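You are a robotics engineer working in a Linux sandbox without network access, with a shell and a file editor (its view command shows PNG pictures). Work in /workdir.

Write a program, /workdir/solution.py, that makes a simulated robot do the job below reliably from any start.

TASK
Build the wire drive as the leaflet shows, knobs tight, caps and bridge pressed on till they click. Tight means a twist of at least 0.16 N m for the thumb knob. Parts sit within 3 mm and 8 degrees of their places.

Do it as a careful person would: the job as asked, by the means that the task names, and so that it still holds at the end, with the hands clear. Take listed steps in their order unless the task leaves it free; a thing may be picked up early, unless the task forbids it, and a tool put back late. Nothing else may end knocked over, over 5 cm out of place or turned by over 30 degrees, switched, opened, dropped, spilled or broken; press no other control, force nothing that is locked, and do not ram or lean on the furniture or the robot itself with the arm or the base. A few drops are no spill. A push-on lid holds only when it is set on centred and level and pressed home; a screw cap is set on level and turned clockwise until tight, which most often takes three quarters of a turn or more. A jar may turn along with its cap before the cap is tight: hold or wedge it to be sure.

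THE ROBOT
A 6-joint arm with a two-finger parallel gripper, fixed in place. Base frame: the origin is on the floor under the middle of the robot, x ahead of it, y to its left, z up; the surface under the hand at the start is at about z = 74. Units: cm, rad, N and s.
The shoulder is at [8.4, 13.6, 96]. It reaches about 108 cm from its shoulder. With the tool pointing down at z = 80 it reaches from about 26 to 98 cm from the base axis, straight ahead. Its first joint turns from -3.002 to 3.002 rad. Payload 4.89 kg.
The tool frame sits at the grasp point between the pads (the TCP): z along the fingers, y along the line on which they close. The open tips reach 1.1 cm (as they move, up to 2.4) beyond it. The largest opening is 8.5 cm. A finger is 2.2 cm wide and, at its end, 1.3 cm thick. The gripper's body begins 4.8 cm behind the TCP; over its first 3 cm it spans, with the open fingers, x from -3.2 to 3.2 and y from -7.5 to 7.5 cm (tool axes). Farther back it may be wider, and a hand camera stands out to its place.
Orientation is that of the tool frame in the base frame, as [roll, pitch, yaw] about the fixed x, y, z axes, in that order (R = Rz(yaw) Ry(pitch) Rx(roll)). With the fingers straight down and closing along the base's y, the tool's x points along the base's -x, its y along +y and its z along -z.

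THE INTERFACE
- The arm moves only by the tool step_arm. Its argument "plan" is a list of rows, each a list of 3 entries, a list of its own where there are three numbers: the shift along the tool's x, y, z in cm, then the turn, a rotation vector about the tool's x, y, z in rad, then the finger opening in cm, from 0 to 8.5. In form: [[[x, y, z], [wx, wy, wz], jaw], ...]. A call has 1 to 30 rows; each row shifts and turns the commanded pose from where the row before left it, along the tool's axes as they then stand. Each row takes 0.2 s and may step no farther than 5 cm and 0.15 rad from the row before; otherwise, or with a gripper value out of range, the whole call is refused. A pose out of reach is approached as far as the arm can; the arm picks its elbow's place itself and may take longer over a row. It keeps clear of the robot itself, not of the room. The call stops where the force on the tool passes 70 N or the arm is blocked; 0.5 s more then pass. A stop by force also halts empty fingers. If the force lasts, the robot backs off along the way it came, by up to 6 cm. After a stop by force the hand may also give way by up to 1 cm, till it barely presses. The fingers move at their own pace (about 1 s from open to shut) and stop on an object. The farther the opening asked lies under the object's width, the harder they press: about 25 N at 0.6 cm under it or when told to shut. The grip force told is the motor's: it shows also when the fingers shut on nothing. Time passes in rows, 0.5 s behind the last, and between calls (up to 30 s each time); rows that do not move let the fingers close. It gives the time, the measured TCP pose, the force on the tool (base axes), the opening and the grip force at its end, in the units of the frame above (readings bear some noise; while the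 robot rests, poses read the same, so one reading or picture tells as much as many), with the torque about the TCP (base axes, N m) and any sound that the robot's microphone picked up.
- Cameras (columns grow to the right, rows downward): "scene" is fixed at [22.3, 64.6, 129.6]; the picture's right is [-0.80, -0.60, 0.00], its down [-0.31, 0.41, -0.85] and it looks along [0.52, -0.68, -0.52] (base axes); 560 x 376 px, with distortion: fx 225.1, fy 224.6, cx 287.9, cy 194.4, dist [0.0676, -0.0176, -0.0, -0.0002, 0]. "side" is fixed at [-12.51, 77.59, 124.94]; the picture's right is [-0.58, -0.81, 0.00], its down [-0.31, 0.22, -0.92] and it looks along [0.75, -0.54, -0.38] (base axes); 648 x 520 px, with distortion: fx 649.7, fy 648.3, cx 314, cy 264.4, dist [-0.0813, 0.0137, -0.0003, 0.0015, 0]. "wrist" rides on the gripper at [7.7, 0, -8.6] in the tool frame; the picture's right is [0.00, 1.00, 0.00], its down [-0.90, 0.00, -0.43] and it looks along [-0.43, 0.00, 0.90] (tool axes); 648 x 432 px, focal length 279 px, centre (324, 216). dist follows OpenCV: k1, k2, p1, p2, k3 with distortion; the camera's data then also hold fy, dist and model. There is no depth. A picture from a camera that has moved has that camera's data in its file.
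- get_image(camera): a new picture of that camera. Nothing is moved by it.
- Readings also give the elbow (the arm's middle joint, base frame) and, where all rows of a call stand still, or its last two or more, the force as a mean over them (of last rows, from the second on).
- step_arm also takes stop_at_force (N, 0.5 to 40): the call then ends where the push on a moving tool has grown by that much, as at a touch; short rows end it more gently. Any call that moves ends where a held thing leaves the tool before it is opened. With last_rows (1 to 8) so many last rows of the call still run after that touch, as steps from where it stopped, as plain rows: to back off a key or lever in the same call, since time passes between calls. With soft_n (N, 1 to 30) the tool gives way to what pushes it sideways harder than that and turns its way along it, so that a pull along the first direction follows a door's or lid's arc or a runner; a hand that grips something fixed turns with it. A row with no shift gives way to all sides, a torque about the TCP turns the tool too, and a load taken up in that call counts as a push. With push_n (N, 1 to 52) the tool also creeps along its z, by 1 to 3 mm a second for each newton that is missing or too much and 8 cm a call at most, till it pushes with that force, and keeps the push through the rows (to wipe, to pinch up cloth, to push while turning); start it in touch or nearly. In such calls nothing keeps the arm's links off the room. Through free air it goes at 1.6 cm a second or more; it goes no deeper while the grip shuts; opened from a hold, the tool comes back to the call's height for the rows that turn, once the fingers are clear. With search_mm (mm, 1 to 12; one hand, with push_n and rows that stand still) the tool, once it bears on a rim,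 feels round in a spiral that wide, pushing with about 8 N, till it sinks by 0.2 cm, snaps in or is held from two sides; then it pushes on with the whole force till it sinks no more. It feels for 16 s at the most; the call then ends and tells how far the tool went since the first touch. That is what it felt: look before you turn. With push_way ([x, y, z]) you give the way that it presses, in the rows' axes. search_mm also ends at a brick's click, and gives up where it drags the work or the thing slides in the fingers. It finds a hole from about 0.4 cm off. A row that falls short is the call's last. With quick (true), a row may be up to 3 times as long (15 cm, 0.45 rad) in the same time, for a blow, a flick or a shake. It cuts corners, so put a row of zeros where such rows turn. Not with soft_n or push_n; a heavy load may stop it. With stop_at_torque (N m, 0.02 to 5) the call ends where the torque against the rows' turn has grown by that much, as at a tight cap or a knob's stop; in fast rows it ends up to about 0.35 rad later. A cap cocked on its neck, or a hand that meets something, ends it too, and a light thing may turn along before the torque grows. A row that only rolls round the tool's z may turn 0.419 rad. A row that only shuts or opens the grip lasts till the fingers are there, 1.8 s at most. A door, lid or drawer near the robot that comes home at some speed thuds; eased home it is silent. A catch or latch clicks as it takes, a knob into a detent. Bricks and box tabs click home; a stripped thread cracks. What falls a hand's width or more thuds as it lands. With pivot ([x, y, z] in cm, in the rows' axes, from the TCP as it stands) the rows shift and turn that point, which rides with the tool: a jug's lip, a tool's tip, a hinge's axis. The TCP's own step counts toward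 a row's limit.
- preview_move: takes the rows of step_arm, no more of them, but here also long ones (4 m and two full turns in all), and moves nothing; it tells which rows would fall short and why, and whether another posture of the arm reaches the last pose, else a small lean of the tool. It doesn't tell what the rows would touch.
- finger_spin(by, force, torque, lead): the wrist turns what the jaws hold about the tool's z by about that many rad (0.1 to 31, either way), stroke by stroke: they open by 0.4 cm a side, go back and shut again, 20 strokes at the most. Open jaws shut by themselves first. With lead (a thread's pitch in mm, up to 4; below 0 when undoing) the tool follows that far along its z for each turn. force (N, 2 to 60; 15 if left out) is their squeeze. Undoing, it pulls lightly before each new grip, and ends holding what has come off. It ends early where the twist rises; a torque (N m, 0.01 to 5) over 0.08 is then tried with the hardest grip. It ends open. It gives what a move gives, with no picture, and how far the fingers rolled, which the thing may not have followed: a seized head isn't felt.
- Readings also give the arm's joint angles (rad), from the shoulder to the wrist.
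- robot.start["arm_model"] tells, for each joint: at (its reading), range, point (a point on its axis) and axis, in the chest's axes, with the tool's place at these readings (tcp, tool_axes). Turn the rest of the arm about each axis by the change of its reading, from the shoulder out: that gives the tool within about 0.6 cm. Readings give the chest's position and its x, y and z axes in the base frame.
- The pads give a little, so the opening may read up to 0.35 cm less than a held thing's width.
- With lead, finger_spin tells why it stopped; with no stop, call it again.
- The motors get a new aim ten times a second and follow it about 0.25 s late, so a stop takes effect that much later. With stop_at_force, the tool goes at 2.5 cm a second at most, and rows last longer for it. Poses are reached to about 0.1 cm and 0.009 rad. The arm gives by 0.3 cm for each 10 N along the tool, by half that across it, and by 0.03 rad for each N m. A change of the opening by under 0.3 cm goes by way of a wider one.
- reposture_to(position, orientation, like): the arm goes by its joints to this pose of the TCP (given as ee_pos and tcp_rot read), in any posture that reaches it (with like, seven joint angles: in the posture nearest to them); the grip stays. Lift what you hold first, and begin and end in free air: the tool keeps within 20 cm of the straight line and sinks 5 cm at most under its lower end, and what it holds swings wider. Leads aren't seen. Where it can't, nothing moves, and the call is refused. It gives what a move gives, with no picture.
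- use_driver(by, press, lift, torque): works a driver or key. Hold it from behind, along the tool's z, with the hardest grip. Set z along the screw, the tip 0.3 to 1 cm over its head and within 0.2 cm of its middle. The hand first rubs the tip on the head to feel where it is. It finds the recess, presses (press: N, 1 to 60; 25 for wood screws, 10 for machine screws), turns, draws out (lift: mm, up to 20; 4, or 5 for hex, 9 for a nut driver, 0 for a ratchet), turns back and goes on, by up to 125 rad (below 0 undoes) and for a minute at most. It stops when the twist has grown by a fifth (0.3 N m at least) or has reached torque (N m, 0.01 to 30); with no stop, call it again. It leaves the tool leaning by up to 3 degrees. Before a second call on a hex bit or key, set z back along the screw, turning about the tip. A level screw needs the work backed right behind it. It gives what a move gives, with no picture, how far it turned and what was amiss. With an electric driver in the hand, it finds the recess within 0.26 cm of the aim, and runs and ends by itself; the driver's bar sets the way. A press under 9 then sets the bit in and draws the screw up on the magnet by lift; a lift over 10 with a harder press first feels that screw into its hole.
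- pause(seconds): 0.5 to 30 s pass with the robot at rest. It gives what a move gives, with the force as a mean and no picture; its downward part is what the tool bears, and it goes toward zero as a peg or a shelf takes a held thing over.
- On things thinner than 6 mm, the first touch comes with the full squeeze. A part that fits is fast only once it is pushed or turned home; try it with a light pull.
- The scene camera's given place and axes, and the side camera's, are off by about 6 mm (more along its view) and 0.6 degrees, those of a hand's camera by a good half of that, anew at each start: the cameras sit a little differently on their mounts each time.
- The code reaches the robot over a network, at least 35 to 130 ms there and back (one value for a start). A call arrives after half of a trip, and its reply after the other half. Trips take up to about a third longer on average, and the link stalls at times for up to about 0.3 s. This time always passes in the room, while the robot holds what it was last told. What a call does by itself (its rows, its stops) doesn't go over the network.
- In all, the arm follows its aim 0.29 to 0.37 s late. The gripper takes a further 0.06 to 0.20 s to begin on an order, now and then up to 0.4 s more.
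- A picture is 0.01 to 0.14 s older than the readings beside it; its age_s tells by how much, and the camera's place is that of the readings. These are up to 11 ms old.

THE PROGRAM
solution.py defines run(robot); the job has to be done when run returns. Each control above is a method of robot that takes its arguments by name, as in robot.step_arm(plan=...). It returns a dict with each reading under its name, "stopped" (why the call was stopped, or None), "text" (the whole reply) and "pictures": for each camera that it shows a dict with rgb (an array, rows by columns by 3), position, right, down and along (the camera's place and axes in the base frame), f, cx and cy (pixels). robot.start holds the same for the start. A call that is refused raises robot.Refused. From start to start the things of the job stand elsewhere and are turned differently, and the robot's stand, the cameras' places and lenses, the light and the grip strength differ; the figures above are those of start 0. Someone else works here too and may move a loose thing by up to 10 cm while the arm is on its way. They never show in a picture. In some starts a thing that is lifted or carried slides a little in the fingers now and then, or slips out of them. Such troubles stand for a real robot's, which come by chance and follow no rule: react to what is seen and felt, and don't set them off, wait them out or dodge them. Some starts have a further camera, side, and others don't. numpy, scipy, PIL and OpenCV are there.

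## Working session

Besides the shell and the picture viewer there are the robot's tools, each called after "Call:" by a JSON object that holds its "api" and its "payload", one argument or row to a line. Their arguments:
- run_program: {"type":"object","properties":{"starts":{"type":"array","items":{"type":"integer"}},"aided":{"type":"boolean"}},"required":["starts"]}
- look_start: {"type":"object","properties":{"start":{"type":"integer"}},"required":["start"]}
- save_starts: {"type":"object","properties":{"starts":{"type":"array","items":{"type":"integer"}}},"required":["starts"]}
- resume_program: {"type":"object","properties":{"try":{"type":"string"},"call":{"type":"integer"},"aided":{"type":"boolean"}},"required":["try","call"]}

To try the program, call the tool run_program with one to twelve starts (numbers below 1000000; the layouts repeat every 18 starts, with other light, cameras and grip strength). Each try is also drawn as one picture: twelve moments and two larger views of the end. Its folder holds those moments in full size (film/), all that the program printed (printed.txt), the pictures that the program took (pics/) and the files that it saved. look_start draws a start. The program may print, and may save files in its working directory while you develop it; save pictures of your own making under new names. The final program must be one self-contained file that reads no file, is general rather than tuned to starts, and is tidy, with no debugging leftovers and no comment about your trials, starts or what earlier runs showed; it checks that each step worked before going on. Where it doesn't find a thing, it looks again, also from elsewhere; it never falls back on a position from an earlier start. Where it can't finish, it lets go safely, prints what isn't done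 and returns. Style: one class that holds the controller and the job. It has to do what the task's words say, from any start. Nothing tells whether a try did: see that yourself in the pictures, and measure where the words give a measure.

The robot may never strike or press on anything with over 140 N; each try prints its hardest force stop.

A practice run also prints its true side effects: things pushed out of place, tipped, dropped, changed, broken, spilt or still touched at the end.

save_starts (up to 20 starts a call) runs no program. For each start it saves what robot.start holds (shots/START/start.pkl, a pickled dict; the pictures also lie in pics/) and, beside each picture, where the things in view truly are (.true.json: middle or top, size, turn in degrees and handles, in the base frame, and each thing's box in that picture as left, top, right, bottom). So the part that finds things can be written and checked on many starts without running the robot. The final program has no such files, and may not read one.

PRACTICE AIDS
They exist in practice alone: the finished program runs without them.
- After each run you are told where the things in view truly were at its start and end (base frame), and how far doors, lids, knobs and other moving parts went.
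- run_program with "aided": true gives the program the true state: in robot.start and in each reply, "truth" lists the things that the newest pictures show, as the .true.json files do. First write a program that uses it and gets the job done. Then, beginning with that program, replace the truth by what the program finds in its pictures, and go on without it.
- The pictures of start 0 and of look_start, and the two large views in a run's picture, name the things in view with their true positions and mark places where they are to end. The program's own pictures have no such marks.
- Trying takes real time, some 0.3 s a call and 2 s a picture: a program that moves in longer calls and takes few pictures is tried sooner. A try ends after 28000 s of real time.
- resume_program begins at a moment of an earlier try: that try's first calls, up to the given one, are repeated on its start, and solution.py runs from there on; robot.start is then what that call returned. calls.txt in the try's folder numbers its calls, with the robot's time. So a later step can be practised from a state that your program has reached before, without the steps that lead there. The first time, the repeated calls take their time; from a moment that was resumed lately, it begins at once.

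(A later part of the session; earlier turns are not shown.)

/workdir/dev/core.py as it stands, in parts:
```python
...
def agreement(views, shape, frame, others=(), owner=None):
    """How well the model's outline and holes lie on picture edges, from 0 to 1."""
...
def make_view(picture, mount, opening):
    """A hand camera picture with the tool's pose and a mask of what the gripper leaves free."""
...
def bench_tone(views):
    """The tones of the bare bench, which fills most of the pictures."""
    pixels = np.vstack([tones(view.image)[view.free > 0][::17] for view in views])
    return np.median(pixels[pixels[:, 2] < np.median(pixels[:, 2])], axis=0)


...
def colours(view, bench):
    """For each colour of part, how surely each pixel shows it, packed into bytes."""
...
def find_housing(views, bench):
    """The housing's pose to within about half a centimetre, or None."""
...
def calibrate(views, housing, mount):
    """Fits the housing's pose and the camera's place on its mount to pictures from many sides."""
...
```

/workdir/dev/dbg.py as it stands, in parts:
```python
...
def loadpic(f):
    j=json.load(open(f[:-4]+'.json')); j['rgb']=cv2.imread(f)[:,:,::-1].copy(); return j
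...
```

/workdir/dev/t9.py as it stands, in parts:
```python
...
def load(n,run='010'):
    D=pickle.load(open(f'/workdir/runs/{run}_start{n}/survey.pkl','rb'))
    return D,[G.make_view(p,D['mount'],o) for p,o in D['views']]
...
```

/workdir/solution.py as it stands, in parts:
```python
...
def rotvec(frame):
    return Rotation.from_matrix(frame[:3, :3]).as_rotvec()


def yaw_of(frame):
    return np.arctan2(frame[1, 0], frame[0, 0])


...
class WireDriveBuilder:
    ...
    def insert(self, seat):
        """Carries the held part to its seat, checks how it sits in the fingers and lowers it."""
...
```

Call:
{"api": "run_program", "payload": {
  "starts": [217,218,212,216],
  "aided": true
}}

```text
start 217: the program crashed; ended at 478 s after 189 calls; force stops 0; side effects: none; picture: runs/041_start217/film.png
truly, at the start (base frame, cm): inlet guide middle [78.0, 18.2, 75.3], turned -89.0 degrees; middle guide middle [72.9, -12.5, 75.3], turned 163.0 degrees; outlet guide middle [51.7, -25.6, 75.3], turned -123.0 degrees; drive roll middle [62.1, 48.4, 74.6], turned 12.0 degrees; left red arm middle [73.9, 34.7, 75.7], turned 95.0 degrees; pressure roll middle [64.4, 31.3, 74.6], turned 110.0 degrees; tensioner middle [52.7, 33.7, 74.9], turned -68.0 degrees; drive roll middle [52.3, -6.5, 74.6], turned -56.0 degrees; right red arm middle [83.0, -20.4, 75.7], turned -87.0 degrees; pressure roll middle [63.3, -43.8, 74.6], turned -47.0 degrees; tensioner middle [58.2, -37.7, 74.9], turned -96.0 degrees; thumb knob middle [67.8, 55.7, 75.0], turned 135.0 degrees; thumb knob middle [49.9, 10.0, 75.0], turned -100.0 degrees; yellow cap middle [75.1, -17.3, 74.6], turned 119.0 degrees; green bridge middle [79.6, 40.2, 74.8], turned -113.0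 degrees
truly, at the end (base frame, cm): inlet guide middle [78.0, 18.2, 75.3], turned -89.0 degrees; middle guide middle [72.9, -12.5, 75.3], turned 163.0 degrees; outlet guide middle [51.7, -25.6, 75.3], turned -123.0 degrees; drive roll middle [62.1, 48.4, 74.6], turned 12.0 degrees; left red arm middle [69.2, 15.0, 78.7], turned -90.0 degrees; pressure roll middle [68.7, 14.6, 78.6], turned 97.0 degrees; tensioner middle [52.7, 33.7, 74.9], turned -68.0 degrees; drive roll middle [52.3, -6.5, 74.6], turned -56.0 degrees; right red arm middle [83.0, -20.4, 75.7], turned -87.0 degrees; pressure roll middle [63.3, -43.8, 74.6], turned -47.0 degrees; tensioner middle [58.2, -37.7, 74.9], turned -96.0 degrees; thumb knob middle [67.8, 55.7, 75.0], turned 135.0 degrees; yellow cap middle [78.2, 29.9, 74.7], turned 96.0 degrees; thumb knob middle [49.9, 10.0, 75.0], turned -100.0 degrees; yellow cap middle [75.1, -17.3, 74.6], turned 119.0 degrees; green bridge middle [79.6, 40.2, 74.8], turned -113.0 degrees
the yellow cap was not where the fingers came down
the yellow cap was not where the fingers came down
the yellow cap slipped out of the fingers
Traceback (most recent call last):
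  File "solution.py", line 1941, in run
    try: MAIN(b)
         ~~~~^^^
  File "solution.py", line 1973, in MAIN
    b.set_down(seat,CAP.rests[0],CAP.rests[0]); b.upset=[]; b.used_grips=[]; b.picture()
    ~~~~~~~~~~^^^^^^^^^^^^^^^^^^^^^^^^^^^^^^^^
  File "solution.py", line 1916, in g
    try: r=f(b,*a,**k)
           ~^^^^^^^^^^
  File "solution.py", line 1631, in set_down
    part, hand = self.free_place(seat, rest, slanted)
                 ~~~~~~~~~~~~~~~^^^^^^^^^^^^^^^^^^^^^
  File "solution.py", line 1615, in free_place
    kind, points, upright = self.held.kind, self.obstacles(), rest[2, 2] > 0.99
                            ^^^^^^^^^^^^^^
AttributeError: 'NoneType' object has no attribute 'kind'

start 218: the program crashed; ended at 1093 s after 377 calls; force stops 0; side effects: none; picture: runs/041_start218/film.png
truly, at the start (base frame, cm): inlet guide middle [49.9, 43.8, 75.3], turned 174.0 degrees; middle guide middle [72.0, -18.3, 75.3], turned 119.0 degrees; outlet guide middle [83.5, 19.9, 75.3], turned -104.0 degrees; drive roll middle [76.1, 64.9, 74.6], turned -108.0 degrees; left red arm middle [69.0, 43.9, 75.7], turned 140.0 degrees; pressure roll middle [76.4, 33.0, 74.6], turned -30.0 degrees; tensioner middle [92.0, 46.6, 74.9], turned -74.0 degrees; drive roll middle [59.4, 4.9, 74.6], turned -20.0 degrees; right red arm middle [78.0, -0.6, 75.7], turned -100.0 degrees; pressure roll middle [58.9, -5.4, 74.6], turned 11.0 degrees; tensioner middle [55.0, -15.8, 74.9], turned -43.0 degrees; thumb knob middle [83.5, 57.1, 75.0], turned 14.0 degrees; yellow cap middle [76.9, 47.4, 74.6], turned 158.0 degrees; thumb knob middle [77.4, 7.9, 75.0], turned 68.0 degrees; yellow cap middle [63.2, -31.5, 74.6], turned -116.0 degrees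; green bridge middle [47.9, 52.8, 74.8], turned 95.0 degrees
truly, at the end (base frame, cm): inlet guide middle [49.9, 43.8, 75.3], turned 174.0 degrees; middle guide middle [72.0, -18.3, 75.3], turned 119.0 degrees; outlet guide middle [83.5, 19.9, 75.3], turned -104.0 degrees; drive roll middle [76.1, 64.9, 74.6], turned -108.0 degrees; left red arm middle [69.2, 25.0, 78.7], turned -90.0 degrees; pressure roll middle [68.8, 24.5, 78.6], turned -46.0 degrees; tensioner middle [92.0, 46.6, 74.9], turned -74.0 degrees; drive roll middle [59.4, 4.9, 74.6], turned -20.0 degrees; right red arm middle [78.0, -0.6, 75.7], turned -100.0 degrees; pressure roll middle [58.9, -5.4, 74.6], turned 11.0 degrees; tensioner middle [55.0, -15.8, 74.9], turned -43.0 degrees; thumb knob middle [83.5, 57.1, 75.0], turned 14.0 degrees; yellow cap middle [76.0, 50.0, 74.6], turned -163.0 degrees; thumb knob middle [77.4, 7.9, 75.0], turned 68.0 degrees; yellow cap middle [63.2, -31.5, 74.6], turned -116.0 degrees; green bridge middle [47.9, 52.8, 74.8], turned 95.0 degrees
no good hold was found on the yellow cap
no good hold was found on the yellow cap
no good hold was found on the yellow cap
Traceback (most recent call last):
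  File "solution.py", line 1941, in run
    try: MAIN(b)
         ~~~~^^^
  File "solution.py", line 1973, in MAIN
    b.set_down(seat,CAP.rests[0],CAP.rests[0]); b.upset=[]; b.used_grips=[]; b.picture()
    ~~~~~~~~~~^^^^^^^^^^^^^^^^^^^^^^^^^^^^^^^^
  File "solution.py", line 1916, in g
    try: r=f(b,*a,**k)
           ~^^^^^^^^^^
  File "solution.py", line 1631, in set_down
    part, hand = self.free_place(seat, rest, slanted)
                 ~~~~~~~~~~~~~~~^^^^^^^^^^^^^^^^^^^^^
  File "solution.py", line 1615, in free_place
    kind, points, upright = self.held.kind, self.obstacles(), rest[2, 2] > 0.99
                            ^^^^^^^^^^^^^^
AttributeError: 'NoneType' object has no attribute 'kind'

start 212: the program crashed; ended at 1051 s after 343 calls; force stops 0; side effects: none; picture: runs/041_start212/film.png
truly, at the start (base frame, cm): inlet guide middle [59.5, 42.2, 75.3], turned 99.0 degrees; middle guide middle [76.1, -16.8, 75.3], turned 29.0 degrees; outlet guide middle [54.5, -34.5, 75.3], turned 23.0 degrees; drive roll middle [48.7, 51.2, 74.6], turned -139.0 degrees; left red arm middle [73.0, 25.0, 75.7], turned -171.0 degrees; pressure roll middle [53.1, 20.3, 74.6], turned -45.0 degrees; tensioner middle [66.4, 57.6, 74.9], turned -10.0 degrees; drive roll middle [46.2, -15.7, 74.6], turned -167.0 degrees; right red arm middle [55.3, -21.3, 75.7], turned 114.0 degrees; pressure roll middle [73.2, -30.7, 74.6], turned -110.0 degrees; tensioner middle [52.6, 5.1, 74.9], turned -12.0 degrees; thumb knob middle [42.9, 28.9, 75.0], turned -36.0 degrees; yellow cap middle [67.6, 33.3, 74.6], turned -37.0 degrees; thumb knob middle [62.8, -13.9, 75.0], turned 1.0 degrees; yellow cap middle [74.8, 6.2, 74.6], turned 141.0 degrees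; green bridge middle [87.7, 45.7, 74.8], turned 64.0 degrees
truly, at the end (base frame, cm): inlet guide middle [59.5, 42.2, 75.3], turned 99.0 degrees; middle guide middle [76.1, -16.8, 75.3], turned 29.0 degrees; outlet guide middle [54.5, -34.5, 75.3], turned 23.0 degrees; drive roll middle [48.7, 51.2, 74.6], turned -139.0 degrees; left red arm middle [64.3, 20.0, 78.7], turned -90.0 degrees; pressure roll middle [63.8, 19.5, 78.6], turned -106.0 degrees; tensioner middle [66.4, 57.6, 74.9], turned -10.0 degrees; drive roll middle [46.2, -15.7, 74.6], turned -167.0 degrees; right red arm middle [55.3, -21.3, 75.7], turned 114.0 degrees; pressure roll middle [73.2, -30.7, 74.6], turned -110.0 degrees; tensioner middle [52.6, 5.1, 74.9], turned -12.0 degrees; thumb knob middle [42.9, 28.9, 75.0], turned -36.0 degrees; yellow cap middle [67.6, 33.3, 74.6], turned -37.0 degrees; thumb knob middle [62.8, -13.9, 75.0], turned 1.0 degrees; yellow cap middle [74.8, 6.2, 74.6], turned 141.0 degrees; green bridge middle [87.7, 45.7, 74.8], turned 64.0 degrees
no good hold was found on the yellow cap
no good hold was found on the yellow cap
no good hold was found on the yellow cap
Traceback (most recent call last):
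  File "solution.py", line 1941, in run
    try: MAIN(b)
         ~~~~^^^
  File "solution.py", line 1973, in MAIN
    b.set_down(seat,CAP.rests[0],CAP.rests[0]); b.upset=[]; b.used_grips=[]; b.picture()
    ~~~~~~~~~~^^^^^^^^^^^^^^^^^^^^^^^^^^^^^^^^
  File "solution.py", line 1916, in g
    try: r=f(b,*a,**k)
           ~^^^^^^^^^^
  File "solution.py", line 1631, in set_down
    part, hand = self.free_place(seat, rest, slanted)
                 ~~~~~~~~~~~~~~~^^^^^^^^^^^^^^^^^^^^^
  File "solution.py", line 1615, in free_place
    kind, points, upright = self.held.kind, self.obstacles(), rest[2, 2] > 0.99
                            ^^^^^^^^^^^^^^
AttributeError: 'NoneType' object has no attribute 'kind'

start 216: the program crashed; ended at 1011 s after 344 calls; force stops 0; side effects: none; picture: runs/041_start216/film.png
truly, at the start (base frame, cm): inlet guide middle [74.4, 53.7, 75.3], turned -41.0 degrees; middle guide middle [63.3, 2.7, 75.3], turned -35.0 degrees; outlet guide middle [74.5, 19.0, 75.3], turned 164.0 degrees; drive roll middle [44.7, 41.6, 74.6], turned -28.0 degrees; left red arm middle [73.4, 30.6, 75.7], turned 8.0 degrees; pressure roll middle [63.2, 52.4, 74.6], turned -133.0 degrees; tensioner middle [58.0, 45.1, 74.9], turned 90.0 degrees; drive roll middle [47.5, -12.1, 74.6], turned 169.0 degrees; right red arm middle [49.1, 25.4, 75.7], turned 57.0 degrees; pressure roll middle [76.8, -6.3, 74.6], turned 83.0 degrees; tensioner middle [70.7, -20.9, 74.9], turned 161.0 degrees; thumb knob middle [85.1, 47.3, 75.0], turned -97.0 degrees; yellow cap middle [60.6, 37.6, 74.6], turned -60.0 degrees; thumb knob middle [56.3, -7.5, 75.0], turned 23.0 degrees; yellow cap middle [58.6, -2.8, 74.6], turned -95.0 degrees;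 green bridge middle [78.2, 43.1, 74.8], turned -159.0 degrees
truly, at the end (base frame, cm): inlet guide middle [74.4, 53.7, 75.3], turned -41.0 degrees; middle guide middle [63.3, 2.7, 75.3], turned -35.0 degrees; outlet guide middle [74.5, 19.0, 75.3], turned 164.0 degrees; drive roll middle [44.7, 41.6, 74.6], turned -28.0 degrees; left red arm middle [64.2, 25.0, 78.7], turned -90.0 degrees; pressure roll middle [63.8, 24.5, 78.6], turned -158.0 degrees; tensioner middle [58.0, 45.1, 74.9], turned 90.0 degrees; drive roll middle [47.5, -12.1, 74.6], turned 169.0 degrees; right red arm middle [49.1, 25.4, 75.7], turned 57.0 degrees; pressure roll middle [76.8, -6.3, 74.6], turned 83.0 degrees; tensioner middle [70.7, -20.9, 74.9], turned 161.0 degrees; thumb knob middle [85.1, 47.3, 75.0], turned -97.0 degrees; yellow cap middle [60.6, 37.6, 74.6], turned -60.0 degrees; thumb knob middle [56.3, -7.5, 75.0], turned 23.0 degrees; yellow cap middle [58.6, -2.8, 74.6], turned -95.0 degrees; green bridge middle [78.2, 43.1, 74.8], turned -159.0 degrees
no good hold was found on the yellow cap
no good hold was found on the yellow cap
no good hold was found on the yellow cap
Traceback (most recent call last):
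  File "solution.py", line 1941, in run
    try: MAIN(b)
         ~~~~^^^
  File "solution.py", line 1973, in MAIN
    b.set_down(seat,CAP.rests[0],CAP.rests[0]); b.upset=[]; b.used_grips=[]; b.picture()
    ~~~~~~~~~~^^^^^^^^^^^^^^^^^^^^^^^^^^^^^^^^
  File "solution.py", line 1916, in g
    try: r=f(b,*a,**k)
           ~^^^^^^^^^^
  File "solution.py", line 1631, in set_down
    part, hand = self.free_place(seat, rest, slanted)
                 ~~~~~~~~~~~~~~~^^^^^^^^^^^^^^^^^^^^^
  File "solution.py", line 1615, in free_place
    kind, points, upright = self.held.kind, self.obstacles(), rest[2, 2] > 0.99
                            ^^^^^^^^^^^^^^
AttributeError: 'NoneType' object has no attribute 'kind'
```

```bash
cd /workdir && cp /tmp/solution_038.py solution.py && for s in 212 218 217; do echo "=== $s"; grep -v "^ *\. " runs/041_start$s/log.txt | cut -c1-260 | grep -v "hold\|lower\|ease_down\|inspect" | head -42; done
```

```text
=== 212
 study [pic3] + 16 minmark 1.49 odd [] - []
housing [61.79 15.   76.92] [-0.44 -0.07  0.35] clarity 0.75
loose [<yellow cap [74.9  6.2 74.7] up1.0 m1.88> <yellow cap [67.7 33.3 74.7] up1.0 m1.83> <inlet guide [59.6 41.4 75.3] up1.0 m1.69> <right red arm [ 55.1 -20.9  74.7] up1.0 m1.97> <outlet guide [ 53.8 -34.8  75.3] up1.0 m1.49> <green bridge [87.7 45.7 74.7] 
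# 50 [<left red arm -1.3>] t 118.9 cpu 49
  grasp t 134.0 <left red arm [73.4 25.  74.7] up1.0 m1.97> {opening=2.38 mark=2.33 width=0.98} lean 0.0  w 0.98 45.5 TRUE[-0.01  0.03 -0.09] yaw-0 tilt0
# 76 [<pressure roll -4.5>] t 168.0 cpu 51
  grasp t 185.0 <pressure roll [53.1 20.3 74.5] up1.0 m1.93> {opening=5.36 mark=2.35 width=3.96} lean 0.0  w 3.99 43.5 TRUE[ 0.02  0.01 -0.08] yaw0 tilt0
 examine 102 [<yellow cap [74.9  6.2 74.7] up1.0 m1.88>]
  study [pic105] + [<yellow cap [74.8  6.2 74.7] up1.0 m1.82>] - []
 examined [('<yellow cap [74.8  6.2 74.7] up1.0 m1.82>', array([0., 0., 1.]), 'TRUE[-0.02  0.    0.04] yaw0 tilt0')]
 study [pic113] + [<yellow cap [74.8  6.3 74.7] up1.0 m1.87> <yellow cap [67.6 33.5 74.7] up1.0 m1.84>] - []
 examine 113 [<yellow cap [74.8  6.3 74.7] up1.0 m1.87>]
  study [pic115] + [<yellow cap [74.8  6.2 74.7] up1.0 m1.82>] - []
 examined [('<yellow cap [74.8  6.2 74.7] up1.0 m1.82>', array([0., 0., 1.]), 'TRUE[-0.03 -0.01  0.04] yaw0 tilt0')]
 study [pic123] + [<yellow cap [74.8  6.3 74.7] up1.0 m1.87> <yellow cap [67.6 33.5 74.7] up1.0 m1.85>] - []
 examine 123 [<yellow cap [74.8  6.3 74.7] up1.0 m1.87>]
  study [pic125] + [<yellow cap [74.8  6.2 74.7] up1.0 m1.82>] - []
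 examined [('<yellow cap [74.8  6.2 74.7] up1.0 m1.82>', array([0., 0., 1.]), 'TRUE[-0.03 -0.    0.04] yaw0 tilt0')]
 study [pic133] + [<yellow cap [74.8  6.3 74.7] up1.0 m1.87> <yellow cap [67.5 33.5 74.7] up1.0 m1.89>] - []
 examine 133 [<yellow cap [74.8  6.3 74.7] up1.0 m1.87>]
  study [pic135] + [<yellow cap [74.8  6.2 74.7] up1.0 m1.82>] - []
 examined [('<yellow cap [74.8  6.2 74.7] up1.0 m1.82>', array([0., 0., 1.]), 'TRUE[-0.03 -0.01  0.04] yaw0 tilt0')]
 study [pic143] + [<yellow cap [74.8  6.2 74.7] up1.0 m1.88> <yellow cap [67.6 33.5 74.7] up1.0 m1.87>] - []
 examine 143 [<yellow cap [74.8  6.2 74.7] up1.0 m1.88>]
  study [pic145] + [<yellow cap [74.8  6.2 74.7] up1.0 m1.80>] - []
 examined [('<yellow cap [74.8  6.2 74.7] up1.0 m1.80>', array([0., 0., 1.]), 'TRUE[-0.03 -0.02  0.04] yaw0 tilt0')]
 study [pic153] + [<yellow cap [74.8  6.2 74.7] up1.0 m1.87> <yellow cap [67.6 33.5 74.7] up1.0 m1.87>] - []
 examine 153 [<yellow cap [74.8  6.2 74.7] up1.0 m1.87>]
  study [pic155] + [<yellow cap [74.8  6.2 74.7] up1.0 m1.80>] - []
 examined [('<yellow cap [74.8  6.2 74.7] up1.0 m1.80>', array([0., 0., 1.]), 'TRUE[-0.05 -0.    0.04] yaw0 tilt0')]
 study [pic163] + [<yellow cap [74.8  6.2 74.7] up1.0 m1.85> <yellow cap [67.6 33.5 74.7] up1.0 m1.86>] - []
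 examine 163 [<yellow cap [74.8  6.2 74.7] up1.0 m1.85>]
  study [pic165] + [<yellow cap [74.8  6.2 74.7] up1.0 m1.82>] - []
 examined [('<yellow cap [74.8  6.2 74.7] up1.0 m1.82>', array([0., 0., 1.]), 'TRUE[-0.04 -0.01  0.04] yaw0 tilt0')]
 study [pic173] + [<yellow cap [74.8  6.2 74.7] up1.0 m1.87> <yellow cap [67.6 33.4 74.7] up1.0 m1.86>] - []
 examine 173 [<yellow cap [74.8  6.2 74.7] up1.0 m1.87>]
  study [pic175] + [<yellow cap [74.8  6.2 74.7] up1.0 m1.82>] - []
 examined [('<yellow cap [74.8  6.2 74.7] up1.0 m1.82>', array([0., 0., 1.]), 'TRUE[-0.04 -0.02  0.04] yaw0 tilt0')]
 study [pic183] + [<yellow cap [74.8  6.3 74.7] up1.0 m1.85> <yellow cap [67.6 33.5 74.7] up1.0 m1.84>] - []
 examine 183 [<yellow cap [74.8  6.3 74.7] up1.0 m1.85>]
  study [pic185] + [<yellow cap [74.9  6.2 74.7] up1.0 m1.80>] - []
 examined [('<yellow cap [74.9  6.2 74.7] up1.0 m1.80>', array([0., 0., 1.]), 'TRUE[-0.06  0.01  0.04] yaw0 tilt0')]
=== 218
 study [pic3] + 16 minmark 1.50 odd [] - []
housing [66.79 19.98 76.93] [-0.17 -0.1  -0.22] clarity 0.75
loose [<outlet guide [83.7 20.6 75.3] up1.0 m1.69> <left red arm [69.3 43.5 74.7] up1.0 m1.95> <right red arm [78.1 -1.  74.7] up1.0 m1.98> <yellow cap [77.  47.4 74.7] up1.0 m1.80> <inlet guide [50.8 43.6 75.3] up1.0 m1.71> <yellow cap [ 63.3 -31.7  74.7] up1
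# 50 [<left red arm -1.3>] t 120.5 cpu 45
  grasp t 138.3 <left red arm [69.3 43.5 74.7] up1.0 m2.06> {opening=2.38 mark=1.86 width=0.98} lean 0.01  w 1.01 22.3 TRUE[-0.    0.07 -0.08] yaw0 tilt0
# 74 [<pressure roll -4.5>] t 170.7 cpu 47
  grasp t 183.7 <pressure roll [76.4 32.9 74.5] up1.0 m2.01> {opening=5.36 mark=2.28 width=3.96} lean 0.0  w 3.79 18.1 TRUE[-0.05 -0.04 -0.07] yaw0 tilt0
 examine 99 [<yellow cap [77.  47.3 74.7] up1.0 m1.89>]
  study [pic102] + [<yellow cap [77.  47.4 74.7] up1.0 m1.79>] - []
 examined [('<yellow cap [77.  47.4 74.7] up1.0 m1.79>', array([0., 0., 1.]), 'TRUE[-0.08  0.04  0.03] yaw0 tilt0')]
 grasp t 265.4 <yellow cap [76.8 47.5 74.7] up-1.0 m1.79> {mark=8.72 width=1.88 opening=3.28} lean 0.96 ('pinch', array([0., 1., 0.]), array([ 0.7, -0. ,  0.1])) w 1.87 22.6 TRUE[-0.06 -0.03  0.28] yaw0 tilt0
 set_down up [-1. -0.  0.]
 examine 120 [<yellow cap [76.  48.  74.9] up0.0 m2.00>]
  study [pic122] + [<yellow cap [76.  47.8 74.9] up0.0 m1.70>] - []
 examined [('<yellow cap [76.  47.8 74.9] up0.1 m1.70>', array([-1.  ,  0.02,  0.06]), 'TRUE[-0.09  0.    0.03] yaw0 tilt87')]
 grasp t 330.7 <yellow cap [76.2 48.  74.9] up-0.1 m1.70> {mark=4.37 width=1.30 opening=2.70} lean 0.06 ('pinch', array([0., 0., 1.]), array([0.1, 0. , 0.7])) w 1.32 18.7 TRUE[ 0.06 -0.05 -0.01] yaw0 tilt87
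 set_down up [-1.  0.  0.]
 examine 139 [<yellow cap [76.  48.  74.9] up0.0 m2.00>]
  study [pic141] + [<yellow cap [76.  48.2 74.9] up0.0 m1.70>] - []
 examined [('<yellow cap [76.3 47.9 74.9] up-0.1 m1.70>', array([ 0.96,  0.27, -0.06]), 'TRUE[-0.05  0.14 -0.02] yaw0 tilt87')]
 grasp t 388.9 <yellow cap [75.9 48.3 74.9] up0.1 m1.70> {mark=9.85 width=1.88 opening=3.28} lean 0.48 ('pinch', array([0.3, 1. , 0. ]), array([-0.1,  0. ,  0.9])) w 1.87 22.0 TRUE[-0.12 -0.01 -0.06] yaw0 tilt88
 set_down up [0. 0. 1.]
 examine 159 [<yellow cap [76.  50.  74.7] up1.0 m2.00>]
  study [pic162] + [<yellow cap [76.  50.  74.7] up1.0 m1.85>] - []
 examined [('<yellow cap [76.  50.  74.7] up1.0 m1.85>', array([0., 0., 1.]), 'TRUE[0.   0.   0.03] yaw0 tilt0')]
 study [pic170] + [<yellow cap [76.  50.  74.7] up1.0 m1.85>] - []
 examine 170 [<yellow cap [76.  50.  74.7] up1.0 m1.85>]
  study [pic173] + [<yellow cap [76.  50.  74.7] up1.0 m1.85>] - []
 examined [('<yellow cap [76.  50.  74.7] up1.0 m1.85>', array([0., 0., 1.]), 'TRUE[0.   0.01 0.03] yaw0 tilt0')]
 study [pic181] + [<yellow cap [76.  50.  74.7] up1.0 m1.87>] - []
 examine 181 [<yellow cap [76.  50.  74.7] up1.0 m1.87>]
  study [pic184] + [<yellow cap [76.  50.  74.7] up1.0 m1.81>] - []
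 examined [('<yellow cap [76.  50.  74.7] up1.0 m1.81>', array([0., 0., 1.]), 'TRUE[-0.02  0.03  0.03] yaw0 tilt0')]
 study [pic192] + [<yellow cap [76.  49.9 74.7] up1.0 m1.87>] - []
 examine 192 [<yellow cap [76.  49.9 74.7] up1.0 m1.87>]
  study [pic195] + [<yellow cap [76.  50.  74.7] up1.0 m1.83>] - []
 examined [('<yellow cap [76.  50.  74.7] up1.0 m1.83>', array([0., 0., 1.]), 'TRUE[-0.03  0.03  0.03] yaw0 tilt0')]
 study [pic203] + [<yellow cap [76.  50.  74.7] up1.0 m1.84>] - []
 examine 203 [<yellow cap [76.  50.  74.7] up1.0 m1.84>]
  study [pic206] + [<yellow cap [76.  50.  74.7] up1.0 m1.85>] - []
 examined [('<yellow cap [76.  50.  74.7] up1.0 m1.85>', array([0., 0., 1.]), 'TRUE[-0.01  0.    0.03] yaw0 tilt0')]
 study [pic214] + [<yellow cap [76.  49.9 74.7] up1.0 m1.86>] - []
=== 217
 study [pic3] + 16 minmark 1.50 odd [] - []
housing [66.78  9.99 76.93] [ 0.11 -0.33 -0.44] clarity 0.89
loose [<inlet guide [78.  19.  75.3] up1.0 m1.88> <yellow cap [ 75.1 -17.3  74.7] up1.0 m1.85> <left red arm [73.8 34.3 74.7] up1.0 m2.11> <outlet guide [ 52.2 -24.9  75.3] up1.0 m1.78> <green bridge [79.6 40.2 74.8] up1.0 m1.90> <right red arm [ 83.1 -20.9  7
# 50 [<left red arm -1.3>] t 120.2 cpu 41
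  grasp t 145.4 <left red arm [73.9 34.3 74.7] up1.0 m2.16> {mark=4.08 width=0.98 opening=2.38} lean 0.01 ('pinch', array([-0.9,  0.5,  0. ]), array([-3.2, -0.7,  1.4])) w 0.97 33.4 TRUE[-0.   -0.01 -0.08] yaw0 tilt0
  set_down up [0. 0. 1.]
  grasp t 165.8 <left red arm [78.  30.  74.7] up1.0 m2.15> {opening=2.38 mark=2.29 width=0.98} lean 0.01  w 1.0 33.8 TRUE[-0.01 -0.09 -0.08] yaw1 tilt0
# 90 [<pressure roll -4.5>] t 202.5 cpu 58
  grasp t 215.0 <pressure roll [64.4 31.3 74.5] up1.0 m2.21> {opening=5.36 mark=2.39 width=3.96} lean 0.0  w 3.84 27.6 TRUE[ 0.02  0.09 -0.07] yaw0 tilt0
 examine 118 [<yellow cap [74.1 17.1 74.7] up1.0 m1.82>]
  study [pic121] + [<yellow cap [74.1 17.  74.7] up1.0 m1.89>] - []
 examined [('<yellow cap [74.1 17.  74.7] up1.0 m1.89>', array([0., 0., 1.]), 'TRUE[-0.08  0.07  0.03] yaw0 tilt0')]
 study [pic129] + [<yellow cap [74.1 17.1 74.7] up1.0 m1.91>] - []
 examine 129 [<yellow cap [74.1 17.1 74.7] up1.0 m1.91>]
  study [pic131] + [<yellow cap [74.1 17.  74.7] up1.0 m1.92>] - []
 examined [('<yellow cap [74.1 17.  74.7] up1.0 m1.92>', array([0., 0., 1.]), 'TRUE[-0.05  0.06  0.03] yaw0 tilt0')]
  !! 141 grasp the yellow cap was not where the fingers came down [74.97 17.02 77.59] t 330.2 stopped in row 11: the force on the tool changed by as much as was asked; the commanded pose now lies on the row's line, as far along as the tool got
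 search 141 [yellow cap]
  search_housing 141 [yellow cap]
  study [pic143] + [<yellow cap [ 75.1 -17.4  74.7] up1.0 m1.72> <yellow cap [74.1 17.  74.7] up1.0 m1.85> <middle guide [92.4 38.4 75.3] up1.0 m1.42>] - []
  examine 149 [<yellow cap [74.1 17.  74.7] up1.0 m1.85>]
   study [pic152] + [<yellow cap [74.1 17.  74.7] up1.0 m1.88>] - []
  examined [('<yellow cap [74.1 17.  74.7] up1.0 m1.88>', array([0., 0., 1.]), 'TRUE[-0.08  0.05  0.03] yaw0 tilt0')]
  !! 162 grasp the yellow cap was not where the fingers came down [74.98 16.99 77.4 ] t 399.1 stopped in row 11: the force on the tool changed by as much as was asked; the commanded pose now lies on the row's line, as far along as the tool got
 search 162 [yellow cap]
  search_housing 162 [yellow cap]
  study [pic164] + [<yellow cap [ 75.1 -17.3  74.7] up1.0 m1.71> <yellow cap [74.1 17.1 74.7] up1.0 m1.89> <drive roll [89.7 37.6 74.5] up1.0 m1.39>] - []
  examine 170 [<yellow cap [74.1 17.1 74.7] up1.0 m1.89>]
   study [pic173] + [<yellow cap [74.1 17.  74.7] up1.0 m1.89>] - []
  examined [('<yellow cap [74.1 17.  74.7] up1.0 m1.89>', array([0., 0., 1.]), 'TRUE[-0.08  0.05  0.03] yaw0 tilt0')]
 grasp t 472.4 <yellow cap [74.1 17.  74.7] up-1.0 m1.89> {mark=6.38 width=1.88 opening=3.28} lean 0.62 ('pinch', array([0., 1., 0.]), array([ 0.9, -0. ,  0.4])) w 1.84 27.2 TRUE[-0.02 -0.14  0.24] yaw0 tilt1
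 set_down up [-1. -0.  0.]
  !! 189 set_down the yellow cap slipped out of the fingers [75.07 22.29 85.84] t 477.9 stopped in row 12: the held thing left the tool; the commanded pose is now the measured one
set_down up [0. 0. 1.]
Traceback (most recent call last):
  File "solution.py", line 1941, in run
    try: MAIN(b)
         ~~~~^^^
  File "solution.py", line 1973, in MAIN
    b.set_down(seat,CAP.rests[0],CAP.rests[0]); b.upset=[]; b.used_grips=[]; b.picture()
    ~~~~~~~~~~^^^^^^^^^^^^^^^^^^^^^^^^^^^^^^^^
  File "solution.py", line 1916, in g
```

```bash
cd /workdir && python3 - <<'E'
import pickle,sys,numpy as np
sys.path.insert(0,'dev'); import core as G
np.set_printoptions(suppress=True,precision=4)
a=pickle.load(open('/tmp/cal218.pkl','rb')); b=pickle.load(open('runs/041_start218/cal.pkl','rb'))
for c in (a,b): print(c['housing'][:3,3],np.degrees(G.yaw_of(c['housing'])),c['mount'][:3,3],G.rotvec(c['mount']),c.get('clarity'),c['leaflet'][:3,3])
E
sed -n 385,504p solution.py; sed -n 600,673p solution.py; sed -n 20,40p dev/dbg.py
```

```text
[66.7854 19.9889 76.9524] -90.28670494868773 [-0.1235 -0.0403 -0.2545] [ 0.0018 -0.0061  0.0073] 0.4694351845424128 [89.752  15.5487 74.    ]
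[66.7891 19.9766 76.926 ] -89.85183303417811 [-0.1699 -0.1032 -0.2166] [-0.0007 -0.0012 -0.0068] None [89.7356 15.7452 74.    ]
    for faces in planes:
        at_point = points @ faces[:, :3].T + faces[:, 3] + skin
        rate = faces[:, :3] @ eye + faces[:, 3] + skin - at_point
        cross = -at_point / np.where(np.abs(rate) < 1e-9, 1e-9, rate)
        out |= np.where(rate < 0, cross, 0).max(1).clip(0) < np.where(rate >= 0, cross, 1).min(1).clip(None, 1)
    return out


def edges_in(view, shape, frame, others, span):
    """The model's edge points that a picture shows, with the edge strength across each of them."""
    eye = apply(inverse(frame), view.camera[:3, 3])
    facing = np.einsum("nkd,nd->nk", shape.normals, eye - shape.points) > 0
    rim = facing[:, 0] != facing[:, 1]
    ids = np.flatnonzero(rim | (shape.crease & facing.any(1)))
    world = apply(frame, shape.points[ids])
    pixels = project(view, world)
    seen = sample(view.free, pixels[None], cv2.INTER_NEAREST)[0] > 0
    seen[seen] = ~hidden(shape.points[ids[seen]], eye, shape.planes)
    for other, where in others:
        around = project(view, apply(where, other.corners))
        if seen.any() and (around.min(0) < pixels.max(0)).all() and (around.max(0) > pixels.min(0)).all():
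            back = inverse(where)
            seen[seen] = ~hidden(apply(back, world[seen]), apply(back, view.camera[:3, 3]), other.planes, -0.03)
    along = project(view, world + 0.01 * shape.tangents[ids] @ frame[:3, :3].T) - pixels
    seen &= np.linalg.norm(along, axis=1) * np.linalg.norm(world - view.camera[:3, 3], axis=1) > 0.003 * view.focal
    if seen.sum() < 4:
        return None
    ids, world, pixels, along = ids[seen], world[seen], pixels[seen], unit(along[seen])
    across = along[:, ::-1] * (-1, 1)
    steps = np.arange(-2 * span - 2, 2 * span + 3) / 2
    line = pixels[:, None] + (shape.bias[ids, None] + steps)[..., None] * across[:, None]
    profile = np.mean([sample(view.image, line + side * along[:, None], cv2.INTER_CUBIC) for side in (-1, 0, 1)], 0,
                      np.float32)
    change = np.linalg.norm(profile[:, 3:-1] - profile[:, 1:-3], axis=2)
    level = cv2.blur(profile.max(2), (9, 1))[:, 2:-2]
    slope = np.stack([((project(view, world + 0.01 * axis) - pixels) * across).sum(1) / 0.01 for axis in np.eye(3)], 1)
    return Record(view=view, ids=ids, world=world, pixels=pixels, across=across, slope=slope, rim=rim[ids],
                  change=change, strength=change / (change + 0.1 * level + 4), span=span)


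def nearest_edges(edges, width):
    """The offset in pixels from each model point to its likeliest picture edge, and that edge's strength."""
    change = edges.change
    offsets = np.arange(1, change.shape[1] - 1) / 2 - edges.span
    peak = (change[:, 1:-1] >= change[:, :-2]) & (change[:, 1:-1] > change[:, 2:])
    merit = peak * edges.strength[:, 1:-1] ** 2 * np.exp(-0.5 * (offsets / width) ** 2)
    rows, best = np.arange(len(change)), merit.argmax(1)
    before, top, after = (change[rows, best + k] for k in range(3))
    fine = np.clip((before - after) / np.minimum(2 * (before + after - 2 * top), -1e-6), -0.5, 0.5)
    return offsets[best] + fine / 2, edges.strength[rows, best + 1] * peak[rows, best]


def edge_weights(offset, strength, width):
    return strength ** 2 / (1 + (offset / width) ** 2) ** 2


def leverage(edges, frame):
    """Pixels that each edge point moves for shifts along and turns about a frame's axes."""
    return np.c_[edges.slope @ frame[:3, :3], np.cross(edges.world - frame[:3, 3], edges.slope) @ frame[:3, :3]]


def gather(views, shape, frame, others, span):
    return [edges for edges in (edges_in(view, shape, frame, others, span) for view in views) if edges]


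def upright_at(frame, shape):
    return pose(apply(frame, (shape.corners.min(0) + shape.corners.max(0)) / 2))


def nudged(frame, about, step):
    """A pose moved by a shift and a turn that are given in another frame."""
    return about @ pose(step[:3], step[3:]) @ inverse(about) @ frame


def sweep(views, shape, frame, ranges, others=(), about=None, count=11):
    """The pose, within ranges of the six freedoms, at which the model lies on the strongest edges."""
    about = upright_at(frame, shape) if about is None else about
    steps = np.stack(np.meshgrid(*[np.linspace(-size, size, count) if size else [0.0] for size in ranges]), -1)
    steps = steps.reshape(-1, 6)
    merit = np.zeros(len(steps))
    for edges in gather(views, shape, frame, others, 24):
        some = slice(None, None, 1 + len(edges.ids) // 300)
        moves = steps @ leverage(edges, about)[some].T
        blur = max(1.0, 2 * np.abs(moves).max(0).mean() / count)
        strength = cv2.GaussianBlur(edges.strength[some], (0, 1), blur) * np.where(edges.rim[some], 1, 0.5)[:, None]
        columns = np.clip(np.rint(2 * (moves + edges.span)).astype(int), 0, strength.shape[1] - 1)
        merit += strength[np.arange(len(strength)), columns].sum(1)
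    return nudged(frame, about, steps[merit.argmax()]) if merit.any() else frame


def refine(views, shape, frame, spread, others=(), about=None, expected=None, widths=(2.0, 1.2, 0.8, 0.6)):
    """Draws the model onto the nearest edges. spread tells how far each freedom may stray from the expected pose."""
    about = upright_at(frame, shape) if about is None else about
    expected = frame if expected is None else expected
    free = np.flatnonzero(spread)
    stiffness = np.diag(1 / np.array(spread, float)[free] ** 2)
    for width in widths:
        astray = inverse(about) @ frame @ inverse(expected) @ about
        normal, pull = stiffness.copy(), -stiffness @ np.r_[astray[:3, 3], rotvec(astray)][free]
        for edges in gather(views, shape, frame, others, 6):
            offset, strength = nearest_edges(edges, 1.5 * width)
            lever = leverage(edges, about)[:, free]
            weighted = lever.T * edge_weights(offset, strength, width)
            normal += weighted @ lever
            pull += weighted @ offset
        step = np.zeros(6)
        step[free] = np.linalg.solve(normal, pull)
        frame = nudged(frame, about, step)
    return frame


def agreement(views, shape, frame, others=(), owner=None):
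    """How well the model's outline and holes lie on picture edges, from 0 to 1."""
    marks = []
    for edges in gather(views, shape, frame, others, 4):
        offset, strength = nearest_edges(edges, 1.5)
        owners = shape.owner[edges.ids]
        counted = edges.rim | (owners >= len(shape.solids)) if owner is None else owners == owner
        marks += list((np.minimum(1, strength / 0.55) ** 2 * np.exp(-0.5 * (offset / 0.9) ** 2))[counted])
    return np.mean(marks) if len(marks) >= 8 else 0.0
def scan(views, colour, inner, outer, xs, ys, z, yaws):
    """The pose of a grid that puts the inner points on a colour and the outer points off it, and how well."""
    places = np.stack(np.meshgrid(xs, ys, [z]), -1).reshape(-1, 1, 3)
    points = np.vstack([inner, outer])
    best = (-1.0, None)
    for yaw in yaws:
        world = places + apply(pose(turn=float(yaw)), points)
        total, count = 0, 0.2
        for view in views:
            pixels = project(view, world)
            seen = sample(view.free, pixels, cv2.INTER_NEAREST)
            total, count = total + seen * (2 * sample(tint(view, colour), pixels) - 1), count + seen
        votes = total / count
        merit = (votes[:, :len(inner)].mean(1) - votes[:, len(inner):].mean(1)) / 2
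        if merit.max() > best[0]:
            best = (merit.max(), pose(places[merit.argmax(), 0], float(yaw)))
    return best


def find_housing(views, bench):
    """The housing's pose to within about half a centimetre, or None."""
    inner, outer = frame_points(12.2, (-4.2, 4.6)), frame_points(17.5, (-8.5, 8.5))
    merit, frame = scan(views, "grey", inner, outer, np.arange(40, 96, 1.5), np.arange(-36, 64, 1.5),
                        bench + HOUSING_HEIGHT - 1, np.arange(-PI, 0, 0.1))
    if merit < 0.5:
        return None
    fits = []
    for turn in (0.0, PI):
        fit = sweep(views, HOUSING, raised(frame, 1) @ pose(turn=turn), (1.8, 1.8, 0, 0, 0, 0.12), count=15)
        fits.append(sweep(views, HOUSING, fit, (0.5, 0.5, 0, 0, 0, 0.03)))

    def motor(fit):
        pixels = [project(view, apply(fit, [(3, y, -1) for y in range(7, 12)]))[None] for view in views]
        return sum((sample(tint(view, "grey") * view.free, at)).sum() for view, at in zip(views, pixels))

    return max(fits, key=motor)


def find_leaflet(views, bench):
    """The pose of the middle of the leaflet's lower edge, with y pointing away from the reader, or None."""
    inner, outer = frame_points(19.5, (1.2, 14)), frame_points(23, (-2, 40))
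    inner, outer = apply(LEAFLET_SLOPE, inner), apply(LEAFLET_SLOPE, outer[outer[:, 1] < 20])
    merit, frame = scan(views, "pale", inner, outer, np.arange(56, 122, 1.5), np.arange(-45, 75, 1.5), bench,
                        np.arange(-PI / 2 - 0.6, -PI / 2 + 0.61, 0.08))
    if merit < 0.35:
        return None
    frame = sweep(views, LEAFLET, frame, (2, 2, 0, 0, 0, 0.08), count=15)
    return refine(views, LEAFLET, frame, (1, 1, 0, 0, 0, 0.1))


def calibrate(views, housing, mount):
    """Fits the housing's pose and the camera's place on its mount to pictures from many sides."""
    for view in views:
        alone = sweep([view], HOUSING, housing, (1.2, 1.2, 0.9, 0, 0, 0), count=15)
        alone = refine([view], HOUSING, alone, (1, 1, 1, 0.02, 0.02, 0.02), widths=(3, 2, 2, 1.2, 0.8))
        view.marks = project(view, apply(alone, HOUSING.points))
    stiffness = np.diag(1 / np.array([1, 1, 1, 0.1] + [0.4] * 3 + [0.01] * 3) ** 2)
    for width in (30, 6, 3, 1.5, 1, 0.8, 0.6, 0.6):
        normal, pull = stiffness.copy(), -stiffness @ np.r_[np.zeros(4), mount[:3, 3], rotvec(mount)]
        for edges in gather(views, HOUSING, housing, (), 6):
            offset, strength = nearest_edges(edges, 1.5 * width)
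            if width > 2:
                offset, strength = ((edges.view.marks[edges.ids] - edges.pixels) * edges.across).sum(1), 1
            lever = np.c_[leverage(edges, housing)[:, (0, 1, 2, 5)], -leverage(edges, edges.view.camera)]
            weighted = lever.T * edge_weights(offset, strength, width)
            normal += weighted @ lever
            pull += weighted @ offset
        step = np.linalg.solve(normal, pull)
        housing, mount = housing @ pose(step[:3], step[3]), mount @ pose(step[4:7], step[7:])
        for view in views:
            view.camera = view.told @ mount
    return housing, mount


    ims=list(ims)
    while len(ims)%n: ims.append(np.zeros_like(ims[0]))
    cv2.imwrite(name,np.vstack([np.hstack(ims[i:i+n]) for i in range(0,len(ims),n)]))
def solidfit(G,groups,shape):
    """per solid: shifts of the six bounding faces"""
    for k,c in enumerate(list(shape.solids)+list(shape.holes)):
        lo,hi=c.min(0),c.max(0); A=[];b=[];w=[]
        for views,frame in groups:
            for e in G.gather(views,shape,frame,(),6):
                o,s=G.nearest_edges(e,2.0); m=shape.owner[e.ids]==k
                t=(shape.points[e.ids][m]-lo)/np.maximum(hi-lo,1e-6); sl=e.slope[m]@frame[:3,:3]
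                A.append(np.c_[sl*(1-t),sl*t]);b.append(o[m]);w.append(s[m]**2)
        A=np.vstack(A);b=np.concatenate(b);w=np.concatenate(w);x=np.zeros(6)
        for wd in (2,1.2,0.8,0.6,0.5,0.5):
            ww=w/(1+((b-A@x)/wd)**2)**2; x=np.linalg.solve(A.T*ww@A+np.eye(6)*30,A.T*ww@b)
        print(k,len(b),'lo',lo.round(2),'hi',hi.round(2),'-> lo',(lo+x[:3]).round(2),'hi',(hi+x[3:]).round(2))
import json,glob
def loadpic(f):
    j=json.load(open(f[:-4]+'.json')); j['rgb']=cv2.imread(f)[:,:,::-1].copy(); return j
def paint(c):
    return (255*np.clip(c['red'][...,None]*[0,0,1]+c['blue'][...,None]*[1,.3,0]+c['green'][...,None]*[0,1,0]+c['yellow'][...,None]*[0,1,1]+c['grey'][...,None]*[.6,.6,.6]+c['pale'][...,None]*[.4,.4,.4],0,1)).astype(np.uint8)
```

```bash
cd /workdir/dev && cat > cal218.py <<'E'
from dbg import *
import core as G
def load(d,lo,hi):
    calls=[l.split() for l in open(d+'/calls.txt')]
    gi=[int(c[0]) for c in calls if c[3]=='get_image']
    files=sorted(glob.glob(d+'/pics/*_wrist.png'))[1:]
    return [loadpic(f) for f in files[lo:hi]]
a=pickle.load(open('/tmp/cal218.pkl','rb')); b=pickle.load(open('../runs/041_start218/cal.pkl','rb'))
for d in ('038_start218','041_start218'):
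    pics=load('../runs/'+d,12,24)
    for name,c in (('038cal',a),('041cal',b)):
        V=[G.make_view(p,c['mount'],0) for p in pics]
        print(d,name,[round(float(G.agreement([v],G.HOUSING,c['housing'])),2) for v in V])
        h,m=G.calibrate(V[:8],c['housing'],c['mount'])
        V=[G.make_view(p,m,0) for p in pics]
        print('   again',h[:3,3],np.degrees(G.yaw_of(h)).round(2),m[:3,3],G.rotvec(m)*1000,[round(float(G.agreement([v],G.HOUSING,h)),2) for v in V])
E
python3 cal218.py
```

```text
038_start218 038cal [0.72, 0.7, 0.7, 0.65, 0.64, 0.64, 0.66, 0.69, 0.48, 0.46, 0.44, 0.51]
   again [66.804 19.969 76.976] -90.04 [-0.187 -0.068 -0.217] [-0.061 -0.719 -6.177] [0.77, 0.77, 0.77, 0.77, 0.8, 0.81, 0.8, 0.79, 0.83, 0.76, 0.72, 0.74]
038_start218 041cal [0.77, 0.69, 0.75, 0.76, 0.76, 0.77, 0.77, 0.8, 0.77, 0.75, 0.73, 0.77]
   again [66.805 19.969 76.975] -90.05 [-0.188 -0.069 -0.215] [-0.107 -0.71  -6.112] [0.77, 0.77, 0.77, 0.77, 0.8, 0.81, 0.8, 0.79, 0.83, 0.76, 0.71, 0.73]
041_start218 038cal [0.71, 0.71, 0.71, 0.66, 0.63, 0.63, 0.66, 0.7, 0.48, 0.46, 0.44, 0.5]
   again [66.803 19.972 76.962] -90.01 [-0.2   -0.075 -0.203] [-0.146 -0.115 -6.47 ] [0.77, 0.76, 0.77, 0.77, 0.8, 0.81, 0.81, 0.79, 0.81, 0.75, 0.72, 0.76]
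041_start218 041cal [0.77, 0.7, 0.75, 0.76, 0.76, 0.78, 0.79, 0.8, 0.76, 0.74, 0.72, 0.76]
   again [66.803 19.971 76.96 ] -90.0 [-0.206 -0.073 -0.198] [-0.035  0.216 -6.746] [0.77, 0.76, 0.77, 0.77, 0.8, 0.81, 0.81, 0.8, 0.81, 0.75, 0.73, 0.76]
```

```bash
cd /workdir/dev && nproc && free -g | head -2 && cat > calall.py <<'E'
import os; os.environ['OMP_NUM_THREADS']=os.environ['OPENBLAS_NUM_THREADS']='1'
from dbg import *
import core as G, time
from multiprocessing import Pool
cv2.setNumThreads(1)
def job(d):
    files=sorted(glob.glob(d+'/pics/*_wrist.png'))[1:]
    calls=[l.split() for l in open(d+'/calls.txt')]
    gi=[float(c[1]) for c in calls if c[3]=='get_image']
    end=next(i for i in range(14,30) if gi[i]-gi[i-1]>15)
    V=[G.make_view(loadpic(f),np.eye(4),0) for f in files[:12]]
    tone=G.bench_tone(V)
    for v in V: v.colours=G.colours(v,tone)
    h=G.find_housing(V,74.0); m=np.eye(4)
    V=[G.make_view(loadpic(f),m,0) for f in files[12:end]]
    out=f'{d[-3:]} n{len(V)} '
    for k in range(4):
        t=time.process_time(); h,m=G.calibrate(V,h,m); t=time.process_time()-t
        W=[G.make_view(loadpic(f),m,0) for f in files[end:end+4]]
        out+=f'| {h[0,3]%5:.2f} {(h[1,3]+2.5)%5-2.5:+.2f} {h[2,3]:.2f} {np.degrees(G.yaw_of(h))+90:+.2f} c{G.agreement(W,G.HOUSING,h):.2f} '
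    return out+f'{t:.1f}s'
if __name__=='__main__':
    with Pool(3) as p:
        for r in p.imap(job,sorted(glob.glob('../runs/03[78]_start*'))): print(r,flush=True)
E
time python3 calall.py
```

```text
2
               total        used        free      shared  buff/cache   available
Mem:               3           0           3           0           0           3
200 n8 | 1.78 +0.01 76.95 +0.19 c0.76 | 1.78 +0.02 76.95 +0.19 c0.77 | 1.78 +0.02 76.95 +0.19 c0.77 | 1.78 +0.02 76.95 +0.19 c0.77 4.2s
201 n8 | 1.77 -0.03 76.93 +0.01 c0.80 | 1.77 -0.03 76.93 +0.00 c0.80 | 1.77 -0.03 76.93 +0.00 c0.80 | 1.77 -0.03 76.93 +0.00 c0.80 4.3s
202 n8 | 1.79 -0.00 76.93 +0.05 c0.80 | 1.79 -0.00 76.93 +0.05 c0.80 | 1.79 -0.00 76.93 +0.05 c0.80 | 1.79 -0.00 76.93 +0.05 c0.80 4.3s
203 n8 | 1.80 +0.02 76.93 +0.01 c0.77 | 1.81 +0.02 76.93 +0.01 c0.77 | 1.81 +0.02 76.93 +0.01 c0.77 | 1.81 +0.02 76.93 +0.01 c0.77 4.2s
204 n8 | 1.79 -0.04 76.98 -0.09 c0.84 | 1.79 -0.04 76.98 -0.09 c0.84 | 1.79 -0.04 76.98 -0.09 c0.84 | 1.79 -0.04 76.98 -0.09 c0.84 4.3s
205 n8 | 1.79 +0.03 76.91 +0.10 c0.86 | 1.78 +0.03 76.91 +0.10 c0.86 | 1.78 +0.03 76.91 +0.10 c0.86 | 1.78 +0.03 76.91 +0.10 c0.86 4.3s
206 n8 | 1.81 +0.01 76.94 -0.00 c0.78 | 1.81 +0.01 76.94 -0.00 c0.78 | 1.81 +0.01 76.94 -0.00 c0.78 | 1.81 +0.01 76.94 -0.01 c0.78 3.9s
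207 n8 | 1.76 -0.04 76.93 +0.07 c0.84 | 1.76 -0.04 76.93 +0.07 c0.84 | 1.76 -0.04 76.93 +0.07 c0.84 | 1.76 -0.04 76.93 +0.07 c0.84 4.0s
208 n8 | 1.74 +0.01 76.95 +0.12 c0.75 | 1.74 +0.01 76.96 +0.12 c0.75 | 1.74 +0.01 76.96 +0.12 c0.76 | 1.74 +0.01 76.96 +0.12 c0.76 3.9s
209 n8 | 1.79 -0.02 76.93 +0.12 c0.84 | 1.79 -0.02 76.93 +0.11 c0.84 | 1.79 -0.02 76.93 +0.11 c0.84 | 1.79 -0.02 76.93 +0.11 c0.84 3.2s
210 n8 | 1.80 -0.08 76.93 +0.15 c0.80 | 1.80 -0.08 76.92 +0.15 c0.80 | 1.80 -0.08 76.92 +0.15 c0.80 | 1.80 -0.08 76.92 +0.15 c0.80 3.3s
211 n8 | 1.79 -0.02 76.98 -0.03 c0.82 | 1.79 -0.02 76.98 -0.02 c0.82 | 1.79 -0.02 76.98 -0.02 c0.82 | 1.79 -0.02 76.98 -0.02 c0.82 3.5s
212 n8 | 1.79 -0.00 76.91 +0.16 c0.76 | 1.80 -0.00 76.93 +0.17 c0.77 | 1.80 -0.00 76.93 +0.17 c0.77 | 1.80 -0.00 76.93 +0.17 c0.77 4.7s
213 n8 | 1.78 +0.01 76.98 +0.00 c0.86 | 1.78 +0.01 76.98 +0.00 c0.86 | 1.78 +0.01 76.98 +0.00 c0.86 | 1.78 +0.01 76.98 +0.00 c0.86 4.6s
214 n8 | 1.78 -0.06 76.89 +0.23 c0.79 | 1.78 -0.06 76.89 +0.23 c0.79 | 1.78 -0.06 76.89 +0.23 c0.79 | 1.78 -0.06 76.89 +0.23 c0.79 4.6s
215 n8 | 1.81 -0.00 76.91 -0.03 c0.86 | 1.81 -0.00 76.91 -0.02 c0.87 | 1.81 -0.00 76.91 -0.02 c0.87 | 1.81 -0.00 76.91 -0.02 c0.87 4.4s
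216 n8 | 1.74 -0.03 76.92 -0.14 c0.74 | 1.74 -0.03 76.93 -0.14 c0.74 | 1.74 -0.03 76.93 -0.14 c0.74 | 1.74 -0.03 76.93 -0.14 c0.74 4.4s
217 n8 | 1.79 -0.01 76.88 +0.04 c0.89 | 1.79 -0.01 76.88 +0.04 c0.89 | 1.79 -0.01 76.88 +0.04 c0.89 | 1.79 -0.01 76.88 +0.04 c0.89 4.2s
218 n8 | 1.79 -0.01 76.95 -0.29 c0.47 | 1.80 -0.03 76.98 -0.05 c0.75 | 1.80 -0.03 76.98 -0.04 c0.76 | 1.80 -0.03 76.98 -0.04 c0.76 4.4s
219 n8 | 1.75 -0.06 76.89 +0.04 c0.84 | 1.75 -0.07 76.89 +0.05 c0.84 | 1.75 -0.07 76.89 +0.05 c0.84 | 1.75 -0.07 76.89 +0.05 c0.84 4.5s
real	4m24.958s
user	8m19.744s
sys	0m8.048s
```

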